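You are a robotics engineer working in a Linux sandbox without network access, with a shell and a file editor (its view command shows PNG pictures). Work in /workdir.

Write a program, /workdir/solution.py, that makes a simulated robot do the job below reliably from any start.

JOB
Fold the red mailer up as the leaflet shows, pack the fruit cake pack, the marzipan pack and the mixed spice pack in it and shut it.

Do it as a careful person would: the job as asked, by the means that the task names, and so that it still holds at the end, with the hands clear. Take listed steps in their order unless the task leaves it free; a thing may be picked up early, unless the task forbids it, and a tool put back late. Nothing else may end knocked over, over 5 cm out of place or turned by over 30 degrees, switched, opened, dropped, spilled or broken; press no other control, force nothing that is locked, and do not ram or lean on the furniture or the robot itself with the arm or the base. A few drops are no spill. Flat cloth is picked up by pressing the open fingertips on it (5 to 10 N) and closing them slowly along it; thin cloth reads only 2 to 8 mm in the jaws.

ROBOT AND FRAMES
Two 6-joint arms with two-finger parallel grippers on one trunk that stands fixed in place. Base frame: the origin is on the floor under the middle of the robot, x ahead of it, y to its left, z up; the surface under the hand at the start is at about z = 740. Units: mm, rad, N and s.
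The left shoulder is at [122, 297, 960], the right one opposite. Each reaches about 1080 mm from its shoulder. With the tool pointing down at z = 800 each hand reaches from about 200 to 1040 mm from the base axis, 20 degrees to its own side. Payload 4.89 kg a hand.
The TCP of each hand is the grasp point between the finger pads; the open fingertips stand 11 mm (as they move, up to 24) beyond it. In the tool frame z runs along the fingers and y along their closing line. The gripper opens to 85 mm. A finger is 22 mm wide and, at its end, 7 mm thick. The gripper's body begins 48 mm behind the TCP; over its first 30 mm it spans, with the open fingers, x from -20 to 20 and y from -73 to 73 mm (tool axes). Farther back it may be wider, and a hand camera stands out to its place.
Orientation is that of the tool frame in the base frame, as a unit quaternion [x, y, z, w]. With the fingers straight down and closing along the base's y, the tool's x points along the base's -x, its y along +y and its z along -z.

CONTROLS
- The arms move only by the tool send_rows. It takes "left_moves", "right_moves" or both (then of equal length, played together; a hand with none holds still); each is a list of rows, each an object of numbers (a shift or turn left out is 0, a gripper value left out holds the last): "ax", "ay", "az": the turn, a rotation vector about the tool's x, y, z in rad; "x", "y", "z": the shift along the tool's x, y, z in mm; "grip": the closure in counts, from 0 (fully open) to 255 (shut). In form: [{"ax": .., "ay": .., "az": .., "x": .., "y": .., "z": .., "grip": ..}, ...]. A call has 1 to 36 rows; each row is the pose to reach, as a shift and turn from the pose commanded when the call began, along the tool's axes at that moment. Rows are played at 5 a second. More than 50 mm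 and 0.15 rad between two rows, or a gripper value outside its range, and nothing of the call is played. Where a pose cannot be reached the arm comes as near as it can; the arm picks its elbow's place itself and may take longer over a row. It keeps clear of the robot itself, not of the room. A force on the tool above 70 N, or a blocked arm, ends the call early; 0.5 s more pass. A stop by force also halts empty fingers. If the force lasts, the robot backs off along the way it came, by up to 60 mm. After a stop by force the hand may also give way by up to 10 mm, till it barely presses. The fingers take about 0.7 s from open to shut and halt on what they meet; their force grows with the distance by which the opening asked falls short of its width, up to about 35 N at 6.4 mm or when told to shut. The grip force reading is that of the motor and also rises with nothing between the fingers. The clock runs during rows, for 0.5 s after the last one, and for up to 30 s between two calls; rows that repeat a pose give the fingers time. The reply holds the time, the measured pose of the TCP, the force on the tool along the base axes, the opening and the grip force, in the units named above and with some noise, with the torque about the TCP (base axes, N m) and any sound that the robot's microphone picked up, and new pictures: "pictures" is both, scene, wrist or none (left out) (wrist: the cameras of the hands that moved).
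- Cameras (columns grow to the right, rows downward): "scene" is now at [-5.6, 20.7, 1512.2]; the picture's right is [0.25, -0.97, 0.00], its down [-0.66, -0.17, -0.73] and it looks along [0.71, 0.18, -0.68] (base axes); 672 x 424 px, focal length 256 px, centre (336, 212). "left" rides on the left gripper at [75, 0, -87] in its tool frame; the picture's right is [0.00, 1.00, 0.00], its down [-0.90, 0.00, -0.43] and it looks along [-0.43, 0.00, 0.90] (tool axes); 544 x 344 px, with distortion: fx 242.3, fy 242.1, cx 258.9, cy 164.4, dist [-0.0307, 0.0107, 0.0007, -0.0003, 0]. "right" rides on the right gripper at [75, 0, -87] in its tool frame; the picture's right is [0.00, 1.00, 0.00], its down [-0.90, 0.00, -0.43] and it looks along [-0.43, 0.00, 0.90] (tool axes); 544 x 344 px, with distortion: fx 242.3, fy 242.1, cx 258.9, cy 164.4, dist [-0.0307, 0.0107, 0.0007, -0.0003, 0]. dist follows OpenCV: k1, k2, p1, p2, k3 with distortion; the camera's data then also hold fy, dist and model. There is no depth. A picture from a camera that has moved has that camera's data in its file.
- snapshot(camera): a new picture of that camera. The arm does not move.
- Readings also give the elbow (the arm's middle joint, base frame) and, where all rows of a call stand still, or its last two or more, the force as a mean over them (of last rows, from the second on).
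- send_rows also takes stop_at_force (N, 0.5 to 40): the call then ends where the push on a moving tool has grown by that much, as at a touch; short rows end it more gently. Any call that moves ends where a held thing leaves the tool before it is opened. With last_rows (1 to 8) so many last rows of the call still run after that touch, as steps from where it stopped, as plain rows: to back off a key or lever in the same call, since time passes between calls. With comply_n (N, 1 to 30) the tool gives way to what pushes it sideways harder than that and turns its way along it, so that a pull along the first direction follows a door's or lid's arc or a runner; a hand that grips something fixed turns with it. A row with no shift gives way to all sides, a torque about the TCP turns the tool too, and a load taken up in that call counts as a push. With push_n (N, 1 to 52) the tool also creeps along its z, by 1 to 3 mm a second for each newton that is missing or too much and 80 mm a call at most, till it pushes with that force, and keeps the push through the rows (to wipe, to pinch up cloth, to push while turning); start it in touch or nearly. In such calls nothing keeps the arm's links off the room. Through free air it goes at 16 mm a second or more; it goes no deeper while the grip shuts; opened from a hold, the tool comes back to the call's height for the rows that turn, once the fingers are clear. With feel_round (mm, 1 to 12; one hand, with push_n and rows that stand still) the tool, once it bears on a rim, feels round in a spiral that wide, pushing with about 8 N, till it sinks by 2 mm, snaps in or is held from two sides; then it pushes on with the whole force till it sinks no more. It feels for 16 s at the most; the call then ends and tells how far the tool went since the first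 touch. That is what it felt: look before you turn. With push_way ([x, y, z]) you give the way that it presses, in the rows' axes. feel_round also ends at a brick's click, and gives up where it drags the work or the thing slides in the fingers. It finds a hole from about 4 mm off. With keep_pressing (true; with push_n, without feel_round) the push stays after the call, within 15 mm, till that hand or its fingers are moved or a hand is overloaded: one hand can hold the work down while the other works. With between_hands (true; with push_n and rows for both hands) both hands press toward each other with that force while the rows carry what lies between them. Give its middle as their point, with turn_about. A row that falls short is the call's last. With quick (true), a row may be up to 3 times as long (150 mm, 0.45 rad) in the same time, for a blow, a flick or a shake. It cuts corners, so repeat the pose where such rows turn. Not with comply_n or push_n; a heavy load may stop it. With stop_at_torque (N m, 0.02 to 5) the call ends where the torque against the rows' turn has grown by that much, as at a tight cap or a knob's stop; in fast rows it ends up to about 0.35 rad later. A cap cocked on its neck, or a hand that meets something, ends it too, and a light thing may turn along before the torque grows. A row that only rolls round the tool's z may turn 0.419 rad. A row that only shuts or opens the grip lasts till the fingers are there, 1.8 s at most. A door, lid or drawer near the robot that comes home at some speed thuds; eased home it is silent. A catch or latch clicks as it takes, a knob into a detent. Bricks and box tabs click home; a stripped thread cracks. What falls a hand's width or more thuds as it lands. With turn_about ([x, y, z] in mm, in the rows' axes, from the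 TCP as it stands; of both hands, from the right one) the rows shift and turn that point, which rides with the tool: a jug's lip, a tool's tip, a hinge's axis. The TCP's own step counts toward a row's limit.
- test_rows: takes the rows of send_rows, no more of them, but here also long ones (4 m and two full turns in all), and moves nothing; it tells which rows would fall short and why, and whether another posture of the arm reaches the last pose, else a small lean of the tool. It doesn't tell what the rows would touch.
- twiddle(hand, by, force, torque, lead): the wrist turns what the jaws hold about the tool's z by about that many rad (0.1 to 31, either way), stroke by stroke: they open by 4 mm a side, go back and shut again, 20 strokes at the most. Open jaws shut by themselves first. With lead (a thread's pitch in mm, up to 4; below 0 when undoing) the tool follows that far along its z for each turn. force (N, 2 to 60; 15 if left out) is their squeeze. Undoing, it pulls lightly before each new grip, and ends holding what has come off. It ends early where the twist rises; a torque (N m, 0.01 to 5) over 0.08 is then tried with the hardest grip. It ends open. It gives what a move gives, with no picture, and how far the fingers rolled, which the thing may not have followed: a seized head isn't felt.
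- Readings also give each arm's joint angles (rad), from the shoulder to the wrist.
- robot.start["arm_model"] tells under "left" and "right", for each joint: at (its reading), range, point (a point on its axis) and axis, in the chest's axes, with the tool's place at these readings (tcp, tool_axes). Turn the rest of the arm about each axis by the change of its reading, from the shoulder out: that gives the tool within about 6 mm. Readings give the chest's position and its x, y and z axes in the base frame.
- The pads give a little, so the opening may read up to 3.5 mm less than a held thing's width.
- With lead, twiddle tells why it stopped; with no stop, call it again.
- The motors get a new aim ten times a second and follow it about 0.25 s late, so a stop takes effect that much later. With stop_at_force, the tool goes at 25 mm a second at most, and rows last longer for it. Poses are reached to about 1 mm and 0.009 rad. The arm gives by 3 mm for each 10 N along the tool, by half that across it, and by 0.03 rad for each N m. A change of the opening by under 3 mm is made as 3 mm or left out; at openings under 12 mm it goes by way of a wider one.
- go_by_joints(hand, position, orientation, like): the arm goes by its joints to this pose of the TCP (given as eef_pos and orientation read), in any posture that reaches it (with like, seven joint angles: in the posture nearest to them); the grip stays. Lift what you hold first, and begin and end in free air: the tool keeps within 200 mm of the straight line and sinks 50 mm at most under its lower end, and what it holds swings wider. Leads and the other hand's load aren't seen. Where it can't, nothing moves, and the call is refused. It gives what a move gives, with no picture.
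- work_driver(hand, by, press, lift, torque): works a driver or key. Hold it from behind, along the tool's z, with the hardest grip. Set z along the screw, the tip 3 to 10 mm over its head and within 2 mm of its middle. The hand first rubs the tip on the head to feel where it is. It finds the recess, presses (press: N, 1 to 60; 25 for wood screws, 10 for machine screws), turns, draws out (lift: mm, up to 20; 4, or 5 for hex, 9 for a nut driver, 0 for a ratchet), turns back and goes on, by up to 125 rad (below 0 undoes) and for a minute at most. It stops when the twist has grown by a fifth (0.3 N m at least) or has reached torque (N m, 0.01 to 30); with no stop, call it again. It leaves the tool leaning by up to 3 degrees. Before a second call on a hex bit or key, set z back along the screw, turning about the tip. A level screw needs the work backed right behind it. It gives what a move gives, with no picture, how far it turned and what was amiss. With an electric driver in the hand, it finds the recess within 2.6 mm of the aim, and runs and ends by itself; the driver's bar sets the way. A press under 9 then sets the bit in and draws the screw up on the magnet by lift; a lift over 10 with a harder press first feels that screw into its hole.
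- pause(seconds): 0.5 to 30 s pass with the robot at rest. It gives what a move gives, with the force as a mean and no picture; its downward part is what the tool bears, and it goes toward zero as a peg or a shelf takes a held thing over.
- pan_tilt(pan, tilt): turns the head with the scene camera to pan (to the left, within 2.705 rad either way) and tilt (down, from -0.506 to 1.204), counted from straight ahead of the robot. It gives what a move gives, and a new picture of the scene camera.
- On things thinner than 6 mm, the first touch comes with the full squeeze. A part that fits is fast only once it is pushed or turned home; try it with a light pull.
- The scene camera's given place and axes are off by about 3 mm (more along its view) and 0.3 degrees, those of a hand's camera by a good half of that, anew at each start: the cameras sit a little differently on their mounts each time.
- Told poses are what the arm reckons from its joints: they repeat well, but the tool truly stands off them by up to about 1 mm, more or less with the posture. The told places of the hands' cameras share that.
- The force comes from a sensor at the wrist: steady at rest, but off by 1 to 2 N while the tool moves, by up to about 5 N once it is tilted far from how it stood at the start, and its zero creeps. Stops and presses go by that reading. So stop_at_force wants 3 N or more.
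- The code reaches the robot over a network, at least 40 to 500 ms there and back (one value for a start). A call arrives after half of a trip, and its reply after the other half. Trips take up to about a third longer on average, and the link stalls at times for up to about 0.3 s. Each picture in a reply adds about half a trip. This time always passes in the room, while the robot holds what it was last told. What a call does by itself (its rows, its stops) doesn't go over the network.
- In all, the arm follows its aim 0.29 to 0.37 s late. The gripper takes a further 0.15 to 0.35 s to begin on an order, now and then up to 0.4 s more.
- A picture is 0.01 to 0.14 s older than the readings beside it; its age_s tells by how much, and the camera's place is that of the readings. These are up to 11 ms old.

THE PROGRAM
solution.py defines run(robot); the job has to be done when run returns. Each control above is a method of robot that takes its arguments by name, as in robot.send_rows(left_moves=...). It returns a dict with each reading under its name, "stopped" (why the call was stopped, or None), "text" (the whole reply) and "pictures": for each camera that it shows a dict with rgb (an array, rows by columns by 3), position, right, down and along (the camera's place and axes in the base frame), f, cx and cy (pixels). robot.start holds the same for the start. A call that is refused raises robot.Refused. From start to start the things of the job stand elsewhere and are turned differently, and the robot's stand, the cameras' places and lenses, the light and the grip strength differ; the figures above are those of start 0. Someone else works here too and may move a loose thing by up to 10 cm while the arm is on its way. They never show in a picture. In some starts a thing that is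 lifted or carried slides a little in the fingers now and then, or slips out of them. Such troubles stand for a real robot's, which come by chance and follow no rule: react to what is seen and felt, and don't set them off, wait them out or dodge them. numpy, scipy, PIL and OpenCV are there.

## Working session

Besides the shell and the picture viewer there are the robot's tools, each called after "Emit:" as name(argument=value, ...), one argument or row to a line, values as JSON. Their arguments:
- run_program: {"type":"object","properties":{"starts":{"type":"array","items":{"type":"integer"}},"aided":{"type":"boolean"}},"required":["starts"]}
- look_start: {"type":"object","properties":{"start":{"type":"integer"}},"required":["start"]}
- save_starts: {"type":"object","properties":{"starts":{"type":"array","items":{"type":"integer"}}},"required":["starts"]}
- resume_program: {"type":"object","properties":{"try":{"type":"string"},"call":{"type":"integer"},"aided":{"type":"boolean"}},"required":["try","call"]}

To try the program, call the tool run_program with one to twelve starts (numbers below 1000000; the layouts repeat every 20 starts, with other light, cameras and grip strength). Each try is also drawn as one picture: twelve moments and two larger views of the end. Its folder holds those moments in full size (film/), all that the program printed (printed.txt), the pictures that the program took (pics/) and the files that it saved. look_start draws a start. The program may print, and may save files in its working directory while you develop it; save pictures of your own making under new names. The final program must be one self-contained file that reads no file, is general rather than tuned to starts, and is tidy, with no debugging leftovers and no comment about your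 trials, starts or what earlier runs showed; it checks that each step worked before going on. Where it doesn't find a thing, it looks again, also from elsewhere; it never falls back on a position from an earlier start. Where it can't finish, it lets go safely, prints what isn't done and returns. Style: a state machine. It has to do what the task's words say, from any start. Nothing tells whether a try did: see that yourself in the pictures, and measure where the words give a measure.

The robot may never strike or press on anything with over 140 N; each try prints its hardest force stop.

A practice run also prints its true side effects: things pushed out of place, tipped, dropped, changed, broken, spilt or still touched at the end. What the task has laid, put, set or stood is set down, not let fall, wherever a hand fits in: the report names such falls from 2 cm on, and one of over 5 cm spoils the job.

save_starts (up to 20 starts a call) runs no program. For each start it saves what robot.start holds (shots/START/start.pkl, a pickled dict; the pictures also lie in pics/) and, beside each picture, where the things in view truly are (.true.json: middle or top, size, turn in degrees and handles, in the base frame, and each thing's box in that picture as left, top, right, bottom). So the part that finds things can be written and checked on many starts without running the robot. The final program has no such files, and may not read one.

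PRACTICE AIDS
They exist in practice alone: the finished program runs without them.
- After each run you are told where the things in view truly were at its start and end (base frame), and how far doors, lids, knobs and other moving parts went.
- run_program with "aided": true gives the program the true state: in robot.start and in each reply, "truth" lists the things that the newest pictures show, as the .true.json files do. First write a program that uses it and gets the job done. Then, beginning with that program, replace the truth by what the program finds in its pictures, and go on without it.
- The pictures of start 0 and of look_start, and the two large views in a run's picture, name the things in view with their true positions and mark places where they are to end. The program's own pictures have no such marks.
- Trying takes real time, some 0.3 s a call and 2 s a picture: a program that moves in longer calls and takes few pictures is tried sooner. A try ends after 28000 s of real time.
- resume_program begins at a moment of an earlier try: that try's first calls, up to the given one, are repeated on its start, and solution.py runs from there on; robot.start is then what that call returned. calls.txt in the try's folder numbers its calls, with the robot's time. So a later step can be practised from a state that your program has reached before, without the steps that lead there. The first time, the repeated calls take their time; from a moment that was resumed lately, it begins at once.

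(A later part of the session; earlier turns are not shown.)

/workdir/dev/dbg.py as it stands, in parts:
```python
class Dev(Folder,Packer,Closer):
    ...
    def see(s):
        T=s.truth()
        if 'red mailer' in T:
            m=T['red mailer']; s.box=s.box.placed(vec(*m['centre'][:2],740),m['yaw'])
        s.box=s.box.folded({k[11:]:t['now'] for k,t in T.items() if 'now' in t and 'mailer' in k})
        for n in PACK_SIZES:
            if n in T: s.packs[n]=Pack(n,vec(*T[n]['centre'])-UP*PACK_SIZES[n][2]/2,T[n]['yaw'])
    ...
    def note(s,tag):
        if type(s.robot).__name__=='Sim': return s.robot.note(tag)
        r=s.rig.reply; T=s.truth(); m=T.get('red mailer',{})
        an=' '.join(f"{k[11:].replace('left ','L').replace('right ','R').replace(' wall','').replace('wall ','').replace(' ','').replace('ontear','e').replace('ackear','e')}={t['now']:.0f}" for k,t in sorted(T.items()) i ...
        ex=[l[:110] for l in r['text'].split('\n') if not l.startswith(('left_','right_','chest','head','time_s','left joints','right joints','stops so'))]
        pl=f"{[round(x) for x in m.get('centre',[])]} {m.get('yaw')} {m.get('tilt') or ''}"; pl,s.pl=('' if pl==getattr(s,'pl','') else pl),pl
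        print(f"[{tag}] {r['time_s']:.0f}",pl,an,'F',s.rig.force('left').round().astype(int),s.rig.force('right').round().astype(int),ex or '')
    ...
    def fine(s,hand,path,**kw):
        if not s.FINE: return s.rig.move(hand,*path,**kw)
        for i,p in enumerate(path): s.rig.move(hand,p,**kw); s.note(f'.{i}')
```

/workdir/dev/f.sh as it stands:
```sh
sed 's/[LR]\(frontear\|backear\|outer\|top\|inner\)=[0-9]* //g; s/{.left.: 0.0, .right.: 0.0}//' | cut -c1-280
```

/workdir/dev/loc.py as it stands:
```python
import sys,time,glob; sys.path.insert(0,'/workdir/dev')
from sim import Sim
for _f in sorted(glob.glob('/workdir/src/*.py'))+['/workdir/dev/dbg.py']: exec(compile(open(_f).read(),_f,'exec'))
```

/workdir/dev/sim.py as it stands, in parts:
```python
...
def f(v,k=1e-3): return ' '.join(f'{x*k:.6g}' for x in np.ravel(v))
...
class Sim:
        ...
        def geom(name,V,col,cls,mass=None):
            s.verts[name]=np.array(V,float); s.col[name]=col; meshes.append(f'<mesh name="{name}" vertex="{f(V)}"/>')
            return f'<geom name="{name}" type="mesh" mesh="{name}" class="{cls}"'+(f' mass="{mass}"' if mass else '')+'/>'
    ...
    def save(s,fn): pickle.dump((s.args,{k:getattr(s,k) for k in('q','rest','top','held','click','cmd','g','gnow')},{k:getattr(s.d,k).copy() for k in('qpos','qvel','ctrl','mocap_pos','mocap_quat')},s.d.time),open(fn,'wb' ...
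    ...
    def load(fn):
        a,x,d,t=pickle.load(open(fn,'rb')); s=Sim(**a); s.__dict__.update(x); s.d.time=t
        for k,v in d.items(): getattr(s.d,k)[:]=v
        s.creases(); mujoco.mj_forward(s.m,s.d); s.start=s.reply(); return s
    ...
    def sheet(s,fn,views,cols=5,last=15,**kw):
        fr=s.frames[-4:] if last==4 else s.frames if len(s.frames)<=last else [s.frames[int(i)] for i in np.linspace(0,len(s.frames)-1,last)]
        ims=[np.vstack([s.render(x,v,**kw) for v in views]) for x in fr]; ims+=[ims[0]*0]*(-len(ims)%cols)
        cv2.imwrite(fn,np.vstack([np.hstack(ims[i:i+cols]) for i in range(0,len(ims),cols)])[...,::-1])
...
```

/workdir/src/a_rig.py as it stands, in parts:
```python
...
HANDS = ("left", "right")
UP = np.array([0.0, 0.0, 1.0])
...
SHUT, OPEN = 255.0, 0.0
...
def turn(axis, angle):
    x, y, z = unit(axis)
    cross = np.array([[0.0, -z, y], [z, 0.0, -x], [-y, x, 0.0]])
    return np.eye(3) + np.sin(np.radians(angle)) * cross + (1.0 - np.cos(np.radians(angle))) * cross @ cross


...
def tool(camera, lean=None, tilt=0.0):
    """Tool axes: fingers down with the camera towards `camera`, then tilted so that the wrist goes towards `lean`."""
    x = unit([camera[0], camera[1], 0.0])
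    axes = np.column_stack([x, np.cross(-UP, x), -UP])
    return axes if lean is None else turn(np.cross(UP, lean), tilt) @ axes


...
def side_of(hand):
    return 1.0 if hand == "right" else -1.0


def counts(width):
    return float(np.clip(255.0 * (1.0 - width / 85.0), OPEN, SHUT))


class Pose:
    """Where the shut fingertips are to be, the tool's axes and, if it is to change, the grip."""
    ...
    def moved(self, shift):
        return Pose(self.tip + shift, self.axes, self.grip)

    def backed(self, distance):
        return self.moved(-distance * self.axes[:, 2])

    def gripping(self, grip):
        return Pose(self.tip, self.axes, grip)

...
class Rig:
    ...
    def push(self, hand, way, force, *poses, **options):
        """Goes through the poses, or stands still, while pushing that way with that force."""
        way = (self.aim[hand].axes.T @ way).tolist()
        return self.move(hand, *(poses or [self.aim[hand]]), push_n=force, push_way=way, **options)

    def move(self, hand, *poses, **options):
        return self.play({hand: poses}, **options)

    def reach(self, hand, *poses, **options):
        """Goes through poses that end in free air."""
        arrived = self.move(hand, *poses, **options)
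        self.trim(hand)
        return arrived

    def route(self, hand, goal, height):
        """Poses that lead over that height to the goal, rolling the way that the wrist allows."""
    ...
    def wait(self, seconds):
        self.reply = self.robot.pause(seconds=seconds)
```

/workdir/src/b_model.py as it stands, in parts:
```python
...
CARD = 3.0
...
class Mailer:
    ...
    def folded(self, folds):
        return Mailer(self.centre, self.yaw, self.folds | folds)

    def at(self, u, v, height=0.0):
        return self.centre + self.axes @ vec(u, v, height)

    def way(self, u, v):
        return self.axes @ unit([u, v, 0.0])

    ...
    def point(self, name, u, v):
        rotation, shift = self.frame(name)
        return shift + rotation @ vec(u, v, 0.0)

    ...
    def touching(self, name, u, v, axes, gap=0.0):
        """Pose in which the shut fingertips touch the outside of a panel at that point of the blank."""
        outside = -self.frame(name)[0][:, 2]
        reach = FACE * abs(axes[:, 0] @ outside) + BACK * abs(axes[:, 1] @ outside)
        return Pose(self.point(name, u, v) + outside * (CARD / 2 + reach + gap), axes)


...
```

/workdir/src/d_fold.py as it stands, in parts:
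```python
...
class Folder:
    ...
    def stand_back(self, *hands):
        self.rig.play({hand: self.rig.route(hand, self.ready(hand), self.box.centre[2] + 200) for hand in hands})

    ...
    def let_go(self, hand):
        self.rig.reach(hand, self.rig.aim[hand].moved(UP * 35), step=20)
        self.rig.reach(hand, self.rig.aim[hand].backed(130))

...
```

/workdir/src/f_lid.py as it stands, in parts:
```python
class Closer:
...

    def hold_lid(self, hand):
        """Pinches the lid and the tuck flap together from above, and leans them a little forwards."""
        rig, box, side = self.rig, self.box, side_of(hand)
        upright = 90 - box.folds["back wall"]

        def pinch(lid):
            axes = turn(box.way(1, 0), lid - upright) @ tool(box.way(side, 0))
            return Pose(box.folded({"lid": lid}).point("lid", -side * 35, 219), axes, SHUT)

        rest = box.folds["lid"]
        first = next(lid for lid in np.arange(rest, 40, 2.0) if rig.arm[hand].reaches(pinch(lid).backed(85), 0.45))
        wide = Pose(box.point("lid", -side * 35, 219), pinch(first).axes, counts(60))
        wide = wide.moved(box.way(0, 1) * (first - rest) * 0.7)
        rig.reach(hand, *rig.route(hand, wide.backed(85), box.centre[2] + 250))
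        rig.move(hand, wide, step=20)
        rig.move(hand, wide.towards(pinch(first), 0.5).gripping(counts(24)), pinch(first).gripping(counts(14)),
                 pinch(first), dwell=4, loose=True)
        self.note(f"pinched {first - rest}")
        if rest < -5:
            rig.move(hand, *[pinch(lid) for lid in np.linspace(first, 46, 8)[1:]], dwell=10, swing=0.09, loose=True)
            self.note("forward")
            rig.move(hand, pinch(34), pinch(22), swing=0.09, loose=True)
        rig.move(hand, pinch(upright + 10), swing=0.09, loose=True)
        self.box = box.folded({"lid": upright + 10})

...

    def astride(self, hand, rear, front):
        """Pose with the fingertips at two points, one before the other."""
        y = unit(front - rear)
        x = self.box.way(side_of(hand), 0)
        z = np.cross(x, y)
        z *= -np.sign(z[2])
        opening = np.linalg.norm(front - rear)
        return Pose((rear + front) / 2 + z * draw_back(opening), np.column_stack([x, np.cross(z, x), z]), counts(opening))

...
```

```bash
cd /workdir; cat dev/sim.py; cat dev/vis.py; tail -5 runs/044_start9/calls.txt; ls runs/044_start9 runs/044_start9/film
```

```text
"""Rough offline model of the cell, for designing motions."""
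import numpy as np, mujoco, cv2, pickle, copy
from scipy.spatial.transform import Rotation as Rot
from scipy.spatial import ConvexHull
unit=lambda v: np.asarray(v,float)/np.linalg.norm(v)
exec(open('/workdir/dev/kin.py').read())
sym=lambda P:P+[(-u,v) for u,v in P[::-1]]
PAN={'base':(None,None,None,0,sym([(93.4,-58.9),(93.4,58.9)])),
 'front wall':('base',(0,-58.9),(-1,0),180,sym([(90,-116.2),(90,-58.9)])),
 'back wall':('base',(0,58.9),(1,0),180,sym([(90,58.9),(90,117)])),
 'lid':('back wall',(0,117),(1,0),164,sym([(82,117),(82,231.6)])),
 'tuck flap':('lid',(0,231.6),(1,0),152,sym([(76,231.6),(76,268),(71,279),(60,283.5)]))}
for n,s in(('right',1),('left',-1)):
    m=lambda P:[(s*u,v) for u,v in P]
    PAN[n+' front ear']=('front wall',(s*90,0),(0,-s),52,m([(90,-62),(141,-62),(143.5,-64.5),(143.5,-98.5),(119,-112),(90,-114.2)]))
    PAN[n+' back ear']=('back wall',(s*90,0),(0,-s),52,m([(90,62),(141,62),(143.5,64.5),(143.5,99),(119,112.5),(90,115)]))
    PAN[n+' outer wall']=('base',(s*93.4,0),(0,-s),119,m([(93.4,-60),(151.5,-60),(151.5,60),(93.4,60)]))
    PAN[n+' wall top']=(n+' outer wall',(s*151.5,0),(0,-s),112,m([(151.5,-56),(158.2,-56),(158.2,56),(151.5,56)]))
    PAN[n+' inner wall']=(n+' wall top',(s*158.2,0),(0,-s),112,m([(158.2,-55.7),(212.7,-53),(212.7,53),(158.2,55.7)]))
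    PAN[n+' lid wing']=('lid',(s*82,0),(0,-s),105,m([(82,120),(94,124),(108,136),(120,152),(129.5,168),(129.5,208),(82,225)]))
PACKS={'fruit cake pack':((96,44,30),.08,(230,220,190)),'marzipan pack':((72,34,18),.04,(220,190,40)),'mixed spice pack':((56,36,20),.02,(30,130,60))}
def f(v,k=1e-3): return ' '.join(f'{x*k:.6g}' for x in np.ravel(v))
def prism(P,ax,a,b):
    return np.array([np.insert(np.array(p,float),ax,t) for p in P for t in(a,b)])
def circ(r,n=12,c=(0,0)): return [(c[0]+r*np.cos(t),c[1]+r*np.sin(t)) for t in np.arange(n)*2*np.pi/n]
def bar(a,b,r): return circ(r,8,a)+circ(r,8,b)
class Sim:
    class Refused(Exception): pass
    def __init__(s,start=12,pos=(690,20),yaw=-90,edge=600,packs=None,rest=None,ratio=1.,table=None):
        s.args=dict(start=start,pos=pos,yaw=yaw,edge=edge,packs=packs,rest=rest,ratio=ratio,table=table)
        st=pickle.load(open(f'/workdir/shots/{start}/start.pkl','rb')); s.st=st; s.ratio=ratio
        s.arm={h:Arm(st['arm_model'][h],np.array(st['chest position'])) for h in('left','right')}
        s.q={h:s.arm[h].q0.copy() for h in s.arm}; s.verts={}; s.col={}; meshes=[]
        def geom(name,V,col,cls,mass=None):
            s.verts[name]=np.array(V,float); s.col[name]=col; meshes.append(f'<mesh name="{name}" vertex="{f(V)}"/>')
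            return f'<geom name="{name}" type="mesh" mesh="{name}" class="{cls}"'+(f' mass="{mass}"' if mass else '')+'/>'
        def panel(n):
            par,pv,ax,L,P=PAN[n]; V=prism(P,2,-1.5,1.5); area=ConvexHull(P).volume
            x=f'<body name="{n}">' if par else f'<body name="{n}" pos="{f([*pos,741.5])}" euler="0 0 {np.radians(yaw)}"><freejoint name="base"/>'
            if par: x+=f'<joint name="{n}" pos="{f([*pv,0])}" axis="{ax[0]} {ax[1]} 0" damping="{L*2e-5}" armature="3e-5"/>'
            x+=geom(n,V,(190,40,40) if par else (150,30,30),'card',area*5e-7)
            return x+''.join(panel(k) for k in PAN if PAN[k][0]==n)+'</body>'
        body=panel('base'); eq=act=exc=''
        for n in('left','right'):
            exc+=f'<exclude body1="{n} outer wall" body2="{n} inner wall"/>'
        for h in('left','right'):
            p=st[h+'_eef_pos']; c=(90,110,200) if h=='left' else (90,170,110); cl='g'+h[0]
            body+=f'<body name="{h}_m" mocap="true" pos="{f(p)}" quat="0 0 1 0"><site name="{h}_m"/></body>'
            body+=f'<body name="{h}" pos="{f(p)}" quat="0 0 1 0" gravcomp="1"><joint name="{h}" type="free"/><site name="{h}"/><inertial pos="0 0 0" mass="1.5" diaginertia=".01 .01 .01"/>'
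            body+=geom(h+'_palm',prism([(-28,-49),(28,-49),(42,-80),(38,-98),(-38,-98),(-42,-80)],0,-19,19),c,cl)
            body+=geom(h+'_can',prism(circ(38),2,-95,-215),c,cl)+geom(h+'_plug',prism([(-33,-22),(-54,-22),(-54,22),(-33,22)],2,-80,-125),c,cl)
            body+=geom(h+'_cam',prism([(63,-93),(83,-82),(100,-104),(78,-116)],1,-22,22),c,cl)+geom(h+'_stalk',prism(bar((36,-120),(70,-103),5),1,-10,10),c,cl)
            for k in(1,-1):
                n=f'{h}{k}'; m=lambda P:[(k*y,z) for y,z in P]; I='<inertial pos="0 0 0" mass=".02" diaginertia="1e-5 1e-5 1e-5"/>'
                body+=f'<body name="{n}a" gravcomp="1">{I}<joint name="{n}a" pos="{f([0,k*13.2,-78])}" axis="{k} 0 0" armature=".002" damping=".3"/>'
                body+=geom(n+'_link',prism(m(bar((13.2,-78),(38,-48.5),6)),0,-19,19),c,cl)+geom(n+'_link2',prism(m(bar((38,-48.5),(50.2,-34),5.5)),0,-14.5,14.5),c,cl)
                body+=f'<body name="{n}f" gravcomp="1">{I}<joint name="{n}f" pos="{f([0,k*50.2,-34])}" axis="{k} 0 0" armature=".002"/>'
                body+=geom(n+'_pad',prism(m([(42.5,-27),(49.4,-27),(49.4,10.5),(42.5,10.5)]),0,-11,11),(200,200,200),cl)
                body+=geom(n+'_back',prism(m([(49,-28),(55.5,-28),(54,4),(49,4)]),0,-8,8),c,cl)
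                body+=geom(n+'_heel',prism(m([(46,-28),(56,-26),(70,-34),(74,-41),(68,-46),(48,-38)]),0,-13,13),c,cl)+'</body></body>'
                body+=f'<body name="{n}b" gravcomp="1">{I}<joint name="{n}b" pos="{f([0,k*30.6,-84])}" axis="{k} 0 0" armature=".002"/>'
                body+=geom(n+'_coupler',prism(m(bar((62.1,-88),(67.8,-40.3),6)),0,-8,8),c,cl)+geom(n+'_driver',prism(m(bar((30.6,-84),(62,-82),8)),0,-12,12),c,cl)+'</body>'
                eq+=f'<joint joint1="{n}f" joint2="{n}a" polycoef="0 -1 0 0 0" solref=".004 1" solimp=".99 .999 .001"/><joint joint1="{n}b" joint2="{n}a" solref=".004 1" solimp=".99 .999 .001"/>'
            body+='</body>'; eq+=f'<joint joint1="{h}1a" joint2="{h}-1a" solref=".004 1" solimp=".99 .999 .001"/>'
            for g,k,d in(('1 0 0 0 0 0',4000,130),('0 1 0 0 0 0',4000,130),('0 0 1 0 0 0',2400,100),('0 0 0 1 0 0',33,1),('0 0 0 0 1 0',33,1),('0 0 0 0 0 1',33,1)):
                act+=f'<position site="{h}" refsite="{h}_m" gear="{g}" kp="{k}" kv="{d}"/>'
            act+=f'<position name="{h}" joint="{h}1a" kp="60" forcerange="-3.8 3.8"/>'
        for n,(x,y,a) in (packs or {}).items():
            sz,ms,c=PACKS[n]; V=prism([(i*sz[0]/2,j*sz[1]/2) for i,j in((1,1),(1,-1),(-1,-1),(-1,1))],2,-sz[2]/2,sz[2]/2)
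            body+=f'<body name="{n}" pos="{f([x,y,740+sz[2]/2])}" euler="0 0 {np.radians(a)}"><freejoint/>{geom(n,V,c,"pack",ms)}</body>'
        s.packs=list(packs or {})
        tc,ta=table or ((edge+350,310),0); s.table=(tc,ta)
        xml=f'''<mujoco><compiler angle="radian"/><option timestep=".002" integrator="implicitfast" cone="elliptic" impratio="30"/>
<default><geom solref=".006 1" solimp=".95 .99 .001" friction=".7"/><default class="card"><geom priority="2" solref=".008 1" friction=".45" contype="1" conaffinity="15"/></default>
<default class="pack"><geom contype="1" conaffinity="15"/></default>
<default class="gl"><geom contype="2" conaffinity="13"/></default><default class="gr"><geom contype="4" conaffinity="11"/></default></default>
<asset>{''.join(meshes)}</asset><worldbody><geom name="table" type="box" pos="{f([*tc,725])}" euler="0 0 {np.radians(ta)}" size=".35 .61 .015" contype="8" conaffinity="7"/>{body}</worldbody>
<contact>{exc}</contact><equality>{eq}</equality><actuator>{act}</actuator></mujoco>'''
        s.m=mujoco.MjModel.from_xml_string(xml); s.d=mujoco.MjData(s.m)
        s.cr=[n for n in PAN if n!='base']; s.jid=np.array([s.m.joint(n).id for n in s.cr]); s.qa=s.m.jnt_qposadr[s.jid]
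        s.My=np.array([PAN[n][3]*.9e-3 for n in s.cr]); s.rest=np.radians([(rest or {}).get(n,0.) for n in s.cr]); s.top=np.abs(s.rest)/.6
        s.d.qpos[s.qa]=s.rest; s.held=np.zeros(len(s.cr)); s.click={}
        s.cmd={h:(np.array(st[h+'_eef_pos']),np.diag([-1.,1,-1])) for h in s.arm}; s.g={h:0. for h in s.arm}; s.gnow=dict(s.g)
        s.hull={}
        for n,V in s.verts.items():
            H=ConvexHull(V); F={}
            for sx,e in zip(H.simplices,H.equations): F.setdefault(tuple(np.round(e,3)),set()).update(sx)
            s.hull[n]=[]
            for e,ids in F.items():
                P=V[list(ids)]; c=P.mean(0); a=unit(P[0]-c); b=np.cross(e[:3],a); s.hull[n].append((P[np.argsort(np.arctan2((P-c)@b,(P-c)@a))],np.array(e[:3])))
        s.frames=[]; s.touch={}; s.minel={h:9 for h in s.arm}; s.warn=set(); s.fmax=0
        mujoco.mj_forward(s.m,s.d); s.creases(); s.start=s.reply()
    def save(s,fn): pickle.dump((s.args,{k:getattr(s,k) for k in('q','rest','top','held','click','cmd','g','gnow')},{k:getattr(s.d,k).copy() for k in('qpos','qvel','ctrl','mocap_pos','mocap_quat')},s.d.time),open(fn,'wb'))
    @staticmethod
    def load(fn):
        a,x,d,t=pickle.load(open(fn,'rb')); s=Sim(**a); s.__dict__.update(x); s.d.time=t
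        for k,v in d.items(): getattr(s.d,k)[:]=v
        s.creases(); mujoco.mj_forward(s.m,s.d); s.start=s.reply(); return s
    def creases(s,dt=.02):
        q=s.d.qpos[s.qa]; s.top=np.maximum(s.top,np.abs(q)); span=np.maximum(np.radians(17),np.radians(10.5)+.38*s.top)/s.ratio
        s.rest=np.clip(s.rest,q-span,q+span); lim=span*.92
        s.rest+=(np.clip(s.rest,q-lim,q+lim)-s.rest)*dt/2.5
        k=s.My/.162*(.29-.07*np.minimum(1,s.top/1.75))/span; r=s.rest.copy()
        for n in('left','right'):
            i=[s.cr.index(n+x) for x in(' outer wall',' wall top',' inner wall')]
            if np.degrees(q[i[1]]+q[i[2]])>177 and abs(np.degrees(q[i].sum())-270)<8 and n not in s.click: s.click[n]=s.d.time
            if n in s.click: r[i]=np.pi/2; k[i]=2
        s.m.jnt_stiffness[s.jid]=k; s.m.qpos_spring[s.qa]=r
    def pose(s,n): b=s.d.body(n); return b.xpos*1e3,b.xmat.reshape(3,3).copy()
    def force(s,h):
        F=np.zeros(3); w=np.zeros(6); root=s.m.body(h).id
        for i,c in enumerate(s.d.contact):
            r=[s.m.body_rootid[s.m.geom_bodyid[g]]==root for g in(c.geom1,c.geom2)]
            if r[0]!=r[1]:
                mujoco.mj_contactForce(s.m,s.d,i,w); F+=c.frame.reshape(3,3).T@w[:3]*(1 if r[1] else -1)
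                k=(s.m.geom(c.geom1).name,s.m.geom(c.geom2).name); k=k if r[0] else k[::-1]
                if w[0]>.2: k=(k[0][0]+'_'+k[0].split('_')[1],k[1]); s.touch[k]=max(s.touch.get(k,0),w[0])
        s.fmax=max(s.fmax,np.linalg.norm(F)); return F
    def tick(s):
        for i,h in enumerate(('left','right')):
            p,R=s.cmd[h]; s.d.mocap_pos[i]=p/1e3; s.d.mocap_quat[i]=np.roll(Rot.from_matrix(R).as_quat(),1)
            s.gnow[h]+=np.clip(s.g[h]-s.gnow[h],-7,7); y=(85*(1-s.gnow[h]/255)-(6 if s.gnow[h]>=255 else 0))/2-5.5
            s.d.ctrl[7*i+6]=np.arcsin(37/57.5)-np.arcsin(y/57.5)
        s.creases(); mujoco.mj_step(s.m,s.d,10)
    def width(s,h): return 2*(57.5*np.sin(np.arcsin(37/57.5)-s.d.joint(h+'1a').qpos[0])+5.5)
    def reply(s,stopped=None,text=''):
        r=dict(time_s=round(s.d.time,1),stopped=stopped,text=text,pictures={},arm_model=s.st['arm_model']); r['chest position']=s.st['chest position']
        for h in s.arm:
            p,R=s.pose(h); r[h+'_eef_pos']=p.round(1).tolist(); r[h+'_orientation']=Rot.from_matrix(R).as_quat().tolist(); r[h+'_ft_force']=s.force(h).round(1).tolist()
            r[h+'_gripper_width']=round(s.width(h),1); r[h+'_joint angles']=np.insert(s.q[h],2,0).tolist(); r[h+'_finger_force']=0
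        T=[]
        for n in['base']+s.packs:
            p,R=s.pose(n); T.append(dict(name='red mailer' if n=='base' else n,centre=p.round(1).tolist(),yaw=round(np.degrees(np.arctan2(R[1,0],R[0,0])),1),tilt=round(np.degrees(np.arccos(min(1,R[2,2])))),size=(PACKS.get(n) or [0])[0]))
        T+=[dict(name='red mailer '+n,now=round(float(np.degrees(a)),1)) for n,a in zip(s.cr,s.d.qpos[s.qa])]; r['truth']=T
        return r
    def links(s,h):
        p,R,P,X=s.arm[h].fk(s.q[h]); n=X[1]*(1 if (P[1]-P[0])@X[1]>0 else -1)
        return [(P[1],P[2]+n*138,58),(P[2],P[3],45),(P[3]-n*30,P[4],42),(P[4]-unit(P[5]-P[4])*45,P[5],42),(P[5]-R[:,2]*55,p-R[:,2]*200,42)]
    def check(s):
        L={h:s.links(h)+[(s.cmd[h][0]-s.cmd[h][1][:,2]*200,s.cmd[h][0]-s.cmd[h][1][:,2]*110,40)] for h in s.arm}; t=np.linspace(0,1,9)[:,None]
        for i,(a,b,r) in enumerate(L['left']):
            for j,(c,d,q) in enumerate(L['right']):
                if np.linalg.norm((a+t*(b-a))[:,None]-(c+t*(d-c))[None],axis=-1).min()<r+q+15: s.warn.add(f'arms near {i}-{j}')
        for h in L:
            for i,(a,b,r) in enumerate(L[h][1:]):
                if min(a[2],b[2])-r<750: s.warn.add(f'{h} link {i+1} low')
    def pause(s,seconds):
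        for _ in range(int(seconds/.02)): s.tick()
        return s.reply()
    def send_rows(s,left_moves=None,right_moves=None,pictures=None,stop_at_force=None,push_n=None,push_way=(0,0,1),**kw):
        mv={h:r for h,r in(('left',left_moves),('right',right_moves)) if r}; c0=dict(s.cmd); F0={h:s.force(h) for h in mv}; stop=None; text=''; off=np.zeros(3)
        if push_n:
            push_n*=.85; ph=next(iter(mv)); way=c0[ph][1]@unit(push_way); Ff=-s.force(ph)@way
            for k in range(300):
                Ff+=(-s.force(ph)@way-Ff)*.3
                if Ff>.6*push_n: break
                off+=way*np.clip(push_n-Ff,-10,10)*.02*1.5; s.cmd[ph]=(c0[ph][0]+off,c0[ph][1]); s.tick()
        for i in range(len(next(iter(mv.values())))):
            a=dict(s.cmd); b={}; n=10
            for h in mv:
                r=mv[h][i]; p,R=c0[h]; b[h]=(p+off+R@[r.get(k,0) for k in'xyz'],R@Rot.from_rotvec([r.get(k,0) for k in('ax','ay','az')]).as_matrix())
                s.g[h]=r.get('grip',s.g[h]); s.q[h],e=s.arm[h].ik(*b[h],s.q[h]); s.minel[h]=min(s.minel[h],s.q[h][2])
                if e>1: s.warn.add(f'{h} UNREACHABLE q={s.q[h].round(1)[[2,4,5]]}')
                if stop_at_force: n=max(n,int(np.linalg.norm(b[h][0]-a[h][0])/.5))
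            s.check(); w={h:Rot.from_matrix(a[h][1].T@b[h][1]).as_rotvec() for h in mv}
            for k in range(1,n+1):
                for h in mv: s.cmd[h]=(a[h][0]+(b[h][0]-a[h][0])*k/n,a[h][1]@Rot.from_rotvec(w[h]*k/n).as_matrix())
                if push_n:
                    Ff+=(-s.force(ph)@way-Ff)*.3; d=way*np.clip(push_n-Ff,-10,10)*.02*1.5; off+=d
                    a[ph]=(a[ph][0]+d,a[ph][1]); b[ph]=(b[ph][0]+d,b[ph][1])
                s.tick()
                if stop_at_force or k%3==0:
                    F={h:s.force(h) for h in s.arm}
                    if any(np.linalg.norm(F[h])>70 for h in F): stop='force above 70 N'
                    if stop_at_force and any(np.linalg.norm(F[h]-F0[h])>stop_at_force for h in mv): stop='stopped in row: the force on the tool changed by as much as was asked'
                if stop: break
            if stop:
                for h in s.arm: s.cmd[h]=(s.pose(h)[0]+(s.cmd[h][0]-s.pose(h)[0])*.3,s.cmd[h][1])
                break
            if getattr(s,'film',0) and i%s.film==s.film-1: s.shot()
        for _ in range(25):
            if push_n and not stop: Ff+=(-s.force(ph)@way-Ff)*.3; s.cmd[ph]=(s.cmd[ph][0]+way*np.clip(push_n-Ff,-10,10)*.02*1.5,s.cmd[ph][1])
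            s.tick()
        if stop and '70' in stop and getattr(s,'strict',1): s.note('CRASH'); s.sheet('v2.png',[(0,1,-.2),(1,0,-.2),(0,0,-1)],cols=4,last=4,scale=.5); raise SystemExit
        return s.reply(stop,text)
    def polys(s):
        out=[]
        for n,H in s.hull.items():
            b=s.m.geom_bodyid[s.m.geom(n).id]; p=s.d.xpos[b]*1e3; R=s.d.xmat[b].reshape(3,3)
            out+=[(P@R.T+p,R@N,s.col[n]) for P,N in H]
        return out
    def shot(s,tag=''): s.frames.append((s.polys(),s.pose('base'),f'{s.d.time:.1f} {tag}'))
    def render(s,fr,view,W=320,H=250,scale=.8,centre=(0,0,60)):
        polys,(c,Rb),tag=fr; yaw=np.arctan2(Rb[1,0],Rb[0,0]); M=Rot.from_euler('z',yaw).as_matrix()
        z=M@unit(view); x=unit(np.cross(z,[0,0,1])) if abs(z[2])<.99 else M[:,0]; y=np.cross(z,x); C=np.array([x,y,z]); o=np.r_[c[:2],740]+M@np.array(centre,float)
        im=np.full((H,W,3),245,'u1'); zb=np.full((H,W),1e9); Y,X=np.mgrid[:H,:W]
        tc,ta=s.table; T=Rot.from_euler('z',ta,degrees=True).apply([[-350,-610,0],[350,-610,0],[350,610,0],[-350,610,0]])+[*tc,740]
        px=lambda Q:Q[:,:2]*scale+[W/2,H/2]
        cv2.fillPoly(im,[px((T-o)@C.T).astype('i4')],(225,205,170))
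        for P,N,col in polys:
            n=C@N
            if n[2]>-.01: continue
            Q=(P-o)@C.T; q=px(Q); x0,y0=np.maximum(q.min(0).astype(int)-1,0); x1,y1=np.minimum(q.max(0).astype(int)+2,[W,H])
            if x1<=x0 or y1<=y0: continue
            mk=np.zeros((y1-y0,x1-x0),'u1'); pp=[((q-[x0,y0])*16).astype('i4')]; cv2.fillPoly(mk,pp,1,8,4); cv2.polylines(mk,pp,True,2,1,8,4)
            D=np.clip((n@Q[0]-n[0]*(X[y0:y1,x0:x1]-W/2)/scale-n[1]*(Y[y0:y1,x0:x1]-H/2)/scale)/n[2],Q[:,2].min(),Q[:,2].max())
            ok=(mk>0)&(D<zb[y0:y1,x0:x1]); zb[y0:y1,x0:x1][ok]=D[ok]; sh=.75+.35*abs(N@unit([.3,.5,1]))
            im[y0:y1,x0:x1][ok]=np.clip(np.array(col)*sh,0,255); im[y0:y1,x0:x1][ok&(mk==2)]=np.array(col)*.4
        cv2.putText(im,tag,(3,12),0,.4,(0,0,0)); cv2.rectangle(im,(0,0),(W-1,H-1),(0,0,0)); return im
    def sheet(s,fn,views,cols=5,last=15,**kw):
        fr=s.frames[-4:] if last==4 else s.frames if len(s.frames)<=last else [s.frames[int(i)] for i in np.linspace(0,len(s.frames)-1,last)]
        ims=[np.vstack([s.render(x,v,**kw) for v in views]) for x in fr]; ims+=[ims[0]*0]*(-len(ims)%cols)
        cv2.imwrite(fn,np.vstack([np.hstack(ims[i:i+cols]) for i in range(0,len(ims),cols)])[...,::-1])
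    def note(s,tag,shot=True):
        r=s.reply(); m=r['truth'][0]
        an={n.replace('left ','L').replace('right ','R').replace(' wall','').replace('wall ','').replace(' ',''):round(float(np.degrees(a))) for n,a in zip(s.cr,s.d.qpos[s.qa]) if abs(a)>.03}
        print(f"[{tag}] t={r['time_s']}",m['centre'],m['yaw'],f"tilt{m['tilt']}",' '.join(f'{k}={v}' for k,v in an.items()),'|',' '.join(f'{a}>{b.replace("left ","L").replace("right ","R").replace(" ","")}:{v:.0f}' for (a,b),v in s.touch.items()),f'| Fmax {s.fmax:.0f} elbow {min(s.minel.values()):.2f}',sorted(s.warn)[:3] or '',s.click or '')
        s.touch={}; s.warn=set(); s.minel={h:9 for h in s.arm}; s.fmax=0
        if shot: s.shot(tag)
import numpy as np, cv2, json, pickle
from PIL import Image
def load(path):
    d=json.load(open(path.replace('.png','.json'))); d['rgb']=np.array(Image.open(path).convert('RGB'))
    for k in('position','right','down','along'): d[k]=np.array(d[k],float)
    return d
def project(c,P):
    d=np.asarray(P,float)-c['position']; z=d@c['along']; x=d@c['right']/z; y=d@c['down']/z
    if 'dist' in c:
        k1,k2,p1,p2,k3=c['dist']; r=x*x+y*y; f=1+k1*r+k2*r*r+k3*r**3
        x,y=x*f+2*p1*x*y+p2*(r+2*x*x),y*f+p1*(r+2*y*y)+2*p2*x*y
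    return np.stack([c['cx']+c['f']*x,c['cy']+c.get('fy',c['f'])*y],-1),z
def ortho(c,o,u,v,ur,vr,s):
    U,V=np.meshgrid(np.arange(ur[0],ur[1],1/s),np.arange(vr[1],vr[0],-1/s))
    P=o+U[...,None]*u+V[...,None]*v
    px,z=project(c,P); px[z<1]=-99
    return cv2.remap(c['rgb'],px[...,0].astype('f4'),px[...,1].astype('f4'),cv2.INTER_CUBIC)
def grid(im,ur,vr,s,step=20,col=(0,255,255)):
    im=im.copy(); o=im.copy()
    for a in range(int(np.ceil(ur[0]/step))*step,ur[1],step):
        x=int((a-ur[0])*s); cv2.line(o,(x,0),(x,im.shape[0]),col,1); cv2.putText(im,str(a),(x+1,10),0,.33,col)
    for a in range(int(np.ceil(vr[0]/step))*step,vr[1],step):
        y=int((vr[1]-a)*s); cv2.line(o,(0,y),(im.shape[1],y),col,1); cv2.putText(im,str(a),(1,y-1),0,.33,col)
    return cv2.addWeighted(im,.8,o,.2,0)
173 459.8 s send_rows
174 461.2 s send_rows
175 463.4 s send_rows
176 467.9 s send_rows
177 468.8 s send_rows
runs/044_start9:
calls.txt
film
film.png
pics
printed.txt
solution.py

runs/044_start9/film:
00_414s.png
01_414s.png
02_436s.png
03_436s.png
04_436s.png
05_460s.png
06_460s.png
07_469s.png
08_469s.png
09_469s.png
10_469s.png
11_469s.png
```

```bash
cd /workdir; ls runs/044_start9/pics start0/pics; python3 -c "
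import json;print(json.dumps(json.load(open('shots/9/pics/000_scene.true.json')))[:5000])"; ls shots/9/pics
```

```text
runs/044_start9/pics:
226_left.json
226_left.png
226_right.json
226_right.png
226_scene.json
226_scene.png

start0/pics:
000_left.json
000_left.png
000_right.json
000_right.png
000_scene.json
000_scene.png
{"time_s": 0.0, "things": [{"name": "red mailer", "centre": [774.0, 333.0, 741.0], "size": [186.0, 118.0, 3.0], "yaw": 180.0, "tilt": 0, "foot_top_z": [740.0, 743.0], "box": [304, 177, 355, 219]}, {"name": "fruit cake pack", "centre": [796.0, 608.0, 755.0], "size": [96.0, 44.0, 30.0], "yaw": 11.0, "tilt": 0, "foot_top_z": [740.0, 770.0], "box": [251, 161, 272, 184]}, {"name": "red mailer inside", "top": [774.0, 329.0, 743.0], "size": [142.0, 91.0], "yaw": 180.0}, {"name": "marzipan pack", "centre": [631.0, 66.0, 749.0], "size": [72.0, 34.0, 18.0], "yaw": 81.0, "tilt": 0, "foot_top_z": [740.0, 758.0], "box": [384, 237, 412, 257]}, {"name": "mixed spice pack", "centre": [733.0, 4.0, 750.0], "size": [56.0, 36.0, 20.0], "yaw": 159.0, "tilt": 0, "foot_top_z": [740.0, 760.0], "box": [415, 218, 435, 238]}, {"name": "red mailer right front ear", "centre": [658.0, 420.0, 741.0], "handles": [[637.0, 416.0, 741.0]], "moves": "turns", "axis": [0.0, 1.0, 0.0], "pivot": [684.0, 422.0, 741.0], "now": -0.0, "shut_open": [90.0, 0.0], "box": [285, 205, 303, 221]}, {"name": "red mailer right inner wall", "centre": [587.0, 333.0, 741.0], "handles": [[566.0, 333.0, 741.0]], "moves": "turns", "axis": [0.0, 1.0, 0.0], "pivot": [615.0, 333.0, 741.0], "now": -0.0, "shut_open": [90.0, 0.0], "box": [289, 224, 329, 247]}, {"name": "red mailer right wall top", "centre": [619.0, 333.0, 741.0], "moves": "turns", "axis": [0.0, 1.0, 0.0], "pivot": [622.0, 333.0, 741.0], "now": -0.0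, "shut_open": [90.0, 0.0], "box": [296, 223, 329, 233]}, {"name": "red mailer right lid wing", "centre": [669.0, 157.0, 741.0], "handles": [[650.0, 145.0, 741.0]], "moves": "turns", "axis": [0.0, 1.0, 0.0], "pivot": [691.0, 160.0, 741.0], "now": 0.0, "shut_open": [90.0, 0.0], "box": [356, 222, 389, 241]}, {"name": "red mailer right outer wall", "centre": [651.0, 333.0, 741.0], "moves": "turns", "axis": [0.0, 1.0, 0.0], "pivot": [680.0, 333.0, 741.0], "now": -0.0, "shut_open": [90.0, 0.0], "box": [295, 210, 337, 233]}, {"name": "red mailer tuck flap", "centre": [772.0, 75.0, 741.0], "handles": [[772.0, 58.0, 741.0]], "moves": "turns", "axis": [-1.0, 0.0, 0.0], "pivot": [773.0, 101.0, 741.0], "now": -0.0, "shut_open": [90.0, 0.0], "box": [391, 198, 416, 233]}, {"name": "red mailer lid", "centre": [773.0, 158.0, 741.0], "moves": "turns", "axis": [-1.0, 0.0, 0.0], "pivot": [773.0, 216.0, 741.0], "now": -0.0, "shut_open": [90.0, 0.0], "box": [355, 190, 402, 232]}, {"name": "red mailer right back ear", "centre": [657.0, 246.0, 741.0], "handles": [[636.0, 250.0, 741.0]], "moves": "turns", "axis": [0.0, 1.0, 0.0], "pivot": [683.0, 244.0, 741.0], "now": 0.0, "shut_open": [90.0, 0.0], "box": [333, 219, 354, 234]}, {"name": "red mailer front wall", "centre": [774.0, 420.0, 741.0], "moves": "turns", "axis": [1.0, 0.0, 0.0], "pivot": [774.0, 392.0, 741.0], "now": 0.0, "shut_open": [90.0, 0.0], "box": [288, 174, 324, 210]}]}
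000_left.json
000_left.png
000_left.true.json
000_right.json
000_right.png
000_right.true.json
000_scene.json
000_scene.png
000_scene.true.json
```

View /workdir/runs/044_start9/film/11_469s.png

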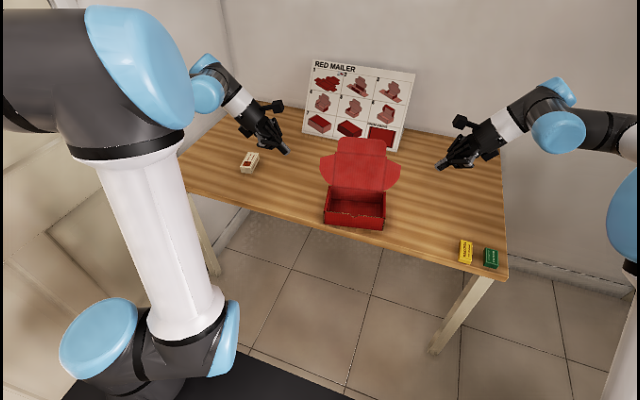

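```bash
cd /workdir
cp src/f_lid.py dev/old_lid.py
python3 - <<'E'
s=open('src/f_lid.py').read()
a=s.index('    def hold_lid'); b=s.index('    def astride')
new='''    def hold_floor(self, hand):
        """Presses on the floor of the tray, leaning out over the side wall."""
        rig, box, side = self.rig, self.box, side_of(hand)
        pose = Pose(box.at(-side * 8, -12, CARD + 3), tool(box.way(0, -1), box.way(side, 0), 22), SHUT)
        rig.reach(hand, *rig.route(hand, pose.backed(90), box.centre[2] + 190), pose.backed(15), pose.moved(UP * 4))
        rig.push(hand, -UP, 32, keep_pressing=True, dwell=1)

    def fold_wing(self, hand):
        """Pushes a wing of the lid well past square, so that it springs back nearly to square."""
        rig, box, side = self.rig, self.box, side_of(hand)
        wing, out, ahead = f"{hand} lid wing", box.way(side, 0), box.way(0, -1)
        rest, path = box.folds["lid"], []
        for angle, give in WING_PATH:
            axes = turn(UP, -side * max(0.0, angle - 80) / 4) @ tool(ahead, out, 55)
            path.append(box.folded({wing: angle, "lid": rest + give}).touching(wing, side * 118, 163, axes))
        behind = path[0].moved(-ahead * 22)
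        rig.reach(hand, *rig.route(hand, behind.backed(70), box.centre[2] + 180))
        rig.move(hand, behind, step=25)
        self.fine(hand, path, step=12)
        rig.wait(4.0)
        self.note("over")
        rig.reach(hand, *path[-2:3:-1], path[4].moved(out * 70 + UP * 20), step=25)

    def fold_tuck(self, hand):
        """Slips the fingers over the tuck flap and swings it forwards."""
        rig, box, side = self.rig, self.box, side_of(hand)
        rest, path = box.folds["lid"] + box.folds["back wall"] - 90, []
        for pitch in np.linspace(0, 84, 10):
            lid = rest + (-32 - rest) * pitch / 84
            stage = box.folded({"back wall": 90, "lid": lid, "tuck flap": pitch - lid})
            axes = turn(box.way(1, 0), pitch) @ tool(box.way(side, 0))
            path.append(Pose(stage.point("tuck flap", side * 40, 250), axes, counts(6)))
        wide = path[0].gripping(counts(60))
        rig.reach(hand, *rig.route(hand, wide.moved(UP * 60), box.centre[2] + 240))
        rig.move(hand, wide, step=25)
        rig.move(hand, *[path[0].gripping(counts(14))] * 3, path[0], dwell=3, loose=True)
        self.fine(hand, path[1:], step=20, swing=0.11, loose=True)
        rig.wait(4.0)
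        self.note("over")
        rig.move(hand, *path[-2:3:-1], loose=True)
        wide = path[4].gripping(counts(40))
        rig.reach(hand, wide, wide, wide, wide.backed(70), loose=True)

'''
s=s[:a]+new+s[b:]+'''

WING_PATH = ((0, 0), (12, 14), (28, 20), (45, 20), (62, 15), (80, 7), (98, 0), (114, -6), (130, -10), (144, -14))
'''
open('src/f_lid.py','w').write(s)
E
cat > dev/t6.py <<'E'
exec(open('dev/loc.py').read())
rest={'front wall':90,'back wall':91,'lid':-26}
for h in HANDS: rest|={h+' front ear':90,h+' back ear':90,h+' outer wall':90,h+' inner wall':90,h+' wall top':90}
s=Sim(9,(690,160),-79,rest=rest); j=Dev(s); j.stand_back('left','right'); j.see(); j.note('a'); s.frames=[]
j.hold_floor('right'); j.fold_tuck('left'); j.note('x'); j.see(); j.FINE=True
j.fold_wing('left'); j.note('x'); j.let_go('right'); j.stand_back('right');j.see(); j.FINE=False
j.hold_floor('left'); j.fold_wing('right'); j.note('x'); j.let_go('left'); j.stand_back('left','right'); j.see(); j.note('free')
s.save('/tmp/lid.pkl')
s.sheet('v1.png',[(0,1,-.3),(1,0,-.1)],cols=5,last=15,scale=.55,W=300,H=200,centre=(0,0,130))
E
python3 dev/t6.py | dev/f.sh
```

```text
[a] t=3.7 [690.0, 160.0, 741.6] -79.0 tilt0 front=90 back=89 lid=-27 |  | Fmax 0 elbow 1.27  
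[over] t=27.0 [691.3, 156.7, 741.1] -79.8 tilt0 front=90 back=91 lid=-28 tuckflap=110 | r_pad>base:16 l_pad>tuckflap:8 l_pad>lid:4 l_plug>right_can:1 r_can>left_plug:1 | Fmax 53 elbow 1.05  
[x] t=31.0 [691.0, 155.9, 740.7] -80.2 tilt0 front=90 back=90 lid=-26 tuckflap=61 | l_pad>tuckflap:4 l_plug>right_can:1 r_pad>base:14 l_pad>lid:1 | Fmax 41 elbow 1.74  
[.0] t=37.3 [691.5, 155.2, 740.8] -79.7 tilt0 front=90 back=91 lid=-21 tuckflap=61 Llidwing=3 | r_pad>base:17 l_pad>Llidwing:1 | Fmax 51 elbow 1.49  
[.1] t=38.2 [691.5, 155.6, 741.1] -77.5 tilt0 front=90 back=92 lid=-13 tuckflap=61 Llidwing=5 | l_pad>Llidwing:2 r_pad>base:11 | Fmax 29 elbow 1.66  
[.2] t=39.1 [691.0, 155.9, 741.1] -73.8 tilt0 front=90 back=92 lid=-5 tuckflap=61 Llidwing=5 | l_pad>Llidwing:4 r_pad>base:14 r_can>tuckflap:1 | Fmax 45 elbow 1.71  
[.3] t=40.0 [689.0, 156.1, 741.2] -69.4 tilt0 front=90 back=92 lid=-3 tuckflap=59 Llidwing=4 | l_pad>Llidwing:8 r_pad>base:17 r_can>tuckflap:2 | Fmax 29 elbow 1.75  
[.4] t=40.7 [687.5, 155.9, 741.2] -65.6 tilt0 front=90 back=92 tuckflap=59 | l_pad>Llidwing:7 r_pad>base:17 r_can>tuckflap:2 l_pad>lid:3 | Fmax 31 elbow 1.79  
[.5] t=41.6 [686.8, 155.4, 741.1] -61.2 tilt0 front=90 back=92 lid=-3 tuckflap=61 | l_pad>lid:4 l_pad>Llidwing:1 r_pad>base:11 r_can>tuckflap:0 | Fmax 35 elbow 1.79  
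[.6] t=42.5 [686.6, 154.8, 741.2] -59.7 tilt0 front=90 back=92 lid=-5 tuckflap=61 | l_pad>lid:3 r_pad>base:11 | Fmax 31 elbow 1.81  
[.7] t=43.2 [686.9, 154.2, 741.1] -58.5 tilt0 front=90 back=92 lid=-9 tuckflap=61 | l_pad>lid:3 r_pad>base:10 l_heel>lid:1 | Fmax 28 elbow 1.85  
[.8] t=43.9 [691.0, 150.9, 741.1] -61.4 tilt0 front=90 back=92 lid=-7 tuckflap=61 | l_pad>lid:1 l_heel>lid:2 r_pad>base:17 l_link>lid:9 l_link2>lid:1 | Fmax 52 elbow 1.87  
[.9] t=44.6 [694.6, 145.7, 741.2] -63.4 tilt0 front=90 back=92 lid=-8 tuckflap=61 Llidwing=4 | l_link>lid:13 l_link2>lid:4 l_link>Llidwing:11 r_pad>base:14 l_palm>Llidwing:1 | Fmax 37 elbow 1.87  
[over] t=48.6 [695.9, 140.1, 740.4] -62.2 tilt0 front=90 back=92 lid=-9 tuckflap=61 Llidwing=2 | l_palm>Llidwing:2 r_pad>base:5 | Fmax 7 elbow 9.00  
[x] t=50.7 [696.6, 140.2, 740.9] -58.8 tilt0 front=90 back=89 lid=-27 tuckflap=61 | l_palm>Llidwing:2 l_link2>lid:2 l_link>Llidwing:3 r_pad>base:15 l_link2>Llidwing:1 l_heel>lid:1 l_pad>lid:3 l_pad>Llidwing:3 | Fmax 44 elbow 1.76  
[over] t=73.8 [693.3, 162.0, 741.0] -50.4 tilt0 front=90 back=87 lid=-27 tuckflap=61 Rlidwing=56 | r_pad>base:15 l_pad>base:18 r_pad>Rlidwing:9 l_can>tuckflap:1 | Fmax 56 elbow 0.03 ['right UNREACHABLE q=[ 0.   0.4 -0.1]', 'right UNREACHABLE q=[ 0.   0.5 -0.3]', 'right UNREACHABL
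[x] t=75.9 [693.5, 162.2, 741.0] -50.7 tilt0 front=90 back=90 lid=-26 tuckflap=61 Rlidwing=57 | l_pad>base:15 r_pad>Rlidwing:1 | Fmax 33 elbow 2.04 ['right UNREACHABLE q=[ 2.   0.6 -0.1]', 'right UNREACHABLE q=[ 2.1  0.6 -0.3]', 'right UNREACHABLE q=[ 2.2  0.6 -0.4]'] 
[free] t=81.8 [697.4, 162.5, 741.5] -52.7 tilt0 front=90 back=90 lid=-26 tuckflap=61 Rlidwing=57 | l_pad>base:9 | Fmax 24 elbow 1.79 ['right UNREACHABLE q=[ 2.5  0.6 -0.3]', 'right UNREACHABLE q=[ 2.5  0.7 -0. ]', 'right UNREACHABLE q=[ 2.5  0.7 -0.6]'] 
```

```bash
cd /workdir; python3 - <<'E'
s=open('dev/sim.py').read()
s=s.replace("""            x+=geom(n,V,(190,40,40) if par else (150,30,30),'card',area*5e-7)
""","""            x+=geom(n,V,(190,40,40) if par else (150,30,30),'card',area*5e-7)
            if not par: x+=''.join(f'<geom name="foot{i}{k}" type="sphere" size=".0016" pos="{f([i*90,k*56,0])}" mass="1e-5" friction=".45" priority="2" solref=".008 1" contype="0" conaffinity="8"/>' for i in(-1,1) for k in(-1,1))
""")
open('dev/sim.py','w').write(s)
E
python3 dev/t6.py | dev/f.sh
```

```text
[a] t=3.7 [690.0, 160.0, 741.6] -79.0 tilt0 front=90 back=89 lid=-27 |  | Fmax 0 elbow 1.27  
[over] t=27.1 [690.0, 159.6, 741.3] -79.0 tilt0 front=90 back=91 lid=-28 tuckflap=110 | r_pad>base:9 l_pad>tuckflap:4 l_pad>lid:2 l_plug>right_can:2 r_can>left_plug:2 | Fmax 27 elbow 1.05  
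[x] t=31.1 [690.0, 159.6, 741.4] -79.0 tilt0 front=90 back=90 lid=-27 tuckflap=61 | l_pad>tuckflap:2 l_plug>right_can:1 r_pad>base:12 | Fmax 28 elbow 1.74  
[.0] t=37.4 [690.0, 159.6, 741.4] -79.0 tilt0 front=90 back=91 lid=-20 tuckflap=61 Llidwing=3 | r_pad>base:8 l_back>Llidwing:0 l_pad>Llidwing:1 | Fmax 27 elbow 1.51  
[.1] t=38.3 [690.0, 159.6, 741.3] -78.9 tilt0 front=90 back=92 lid=-10 tuckflap=62 Llidwing=6 | l_pad>Llidwing:1 r_pad>base:9 | Fmax 28 elbow 1.68  
[.2] t=39.2 [689.2, 159.8, 741.4] -78.5 tilt0 front=90 back=92 lid=-3 tuckflap=50 Llidwing=18 | l_pad>Llidwing:7 r_pad>base:10 r_can>tuckflap:2 | Fmax 30 elbow 1.74  
[.3] t=40.1 [689.0, 159.8, 741.3] -78.3 tilt0 front=90 back=92 lid=-3 tuckflap=50 Llidwing=44 | l_pad>Llidwing:7 r_pad>base:15 r_can>tuckflap:2 | Fmax 30 elbow 1.78  
[.4] t=40.8 [689.0, 159.8, 741.4] -78.3 tilt0 front=90 back=92 lid=-5 tuckflap=57 Llidwing=67 | l_pad>Llidwing:6 r_pad>base:8 r_can>tuckflap:1 | Fmax 27 elbow 1.81  
[.5] t=41.7 [689.1, 159.6, 741.4] -78.3 tilt0 front=90 back=92 lid=-10 tuckflap=62 Llidwing=90 | l_pad>Llidwing:5 r_pad>base:9 | Fmax 30 elbow 1.81  
[.6] t=42.6 [690.5, 158.8, 741.4] -79.2 tilt0 front=90 back=91 lid=-24 tuckflap=61 Llidwing=111 | l_pad>Llidwing:10 r_pad>base:9 | Fmax 29 elbow 1.83  
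[.7] t=43.3 [690.5, 158.8, 741.4] -79.2 tilt0 front=90 back=86 lid=-27 tuckflap=61 Llidwing=118 | l_pad>Llidwing:4 r_pad>base:8 | Fmax 27 elbow 1.88  
[.8] t=44.0 [690.5, 158.8, 741.3] -79.3 tilt0 front=90 back=82 lid=-32 tuckflap=61 Llidwing=98 | l_pad>Llidwing:3 r_pad>base:8 | Fmax 26 elbow 1.89  
[.9] t=44.7 [690.5, 158.8, 741.3] -79.3 tilt0 front=90 back=82 lid=-36 tuckflap=61 Llidwing=112 | l_pad>Llidwing:3 r_pad>base:8 | Fmax 26 elbow 1.89  
[over] t=48.7 [690.5, 158.7, 741.3] -79.4 tilt0 front=90 back=82 lid=-35 tuckflap=61 Llidwing=112 | l_pad>Llidwing:5 r_pad>base:8 | Fmax 26 elbow 9.00  
[x] t=50.8 [690.5, 158.7, 741.4] -79.4 tilt0 front=90 back=90 lid=-27 tuckflap=61 Llidwing=65 | l_pad>Llidwing:5 r_pad>base:8 | Fmax 27 elbow 1.79  
[over] t=73.5 [690.3, 159.4, 741.3] -79.4 tilt0 front=90 back=82 lid=-33 tuckflap=61 Rlidwing=132 Llidwing=65 | r_pad>base:8 l_pad>base:12 r_pad>Rlidwing:5 l_can>tuckflap:0 | Fmax 29 elbow 0.86  
[x] t=75.6 [690.3, 159.4, 741.4] -79.4 tilt0 front=90 back=90 lid=-26 tuckflap=61 Rlidwing=75 Llidwing=65 | r_pad>Rlidwing:2 l_pad>base:8 | Fmax 27 elbow 1.21  
[free] t=81.1 [690.3, 159.4, 741.6] -79.4 tilt0 front=90 back=90 lid=-26 tuckflap=61 Rlidwing=75 Llidwing=65 | l_pad>base:8 | Fmax 27 elbow 1.19  
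```

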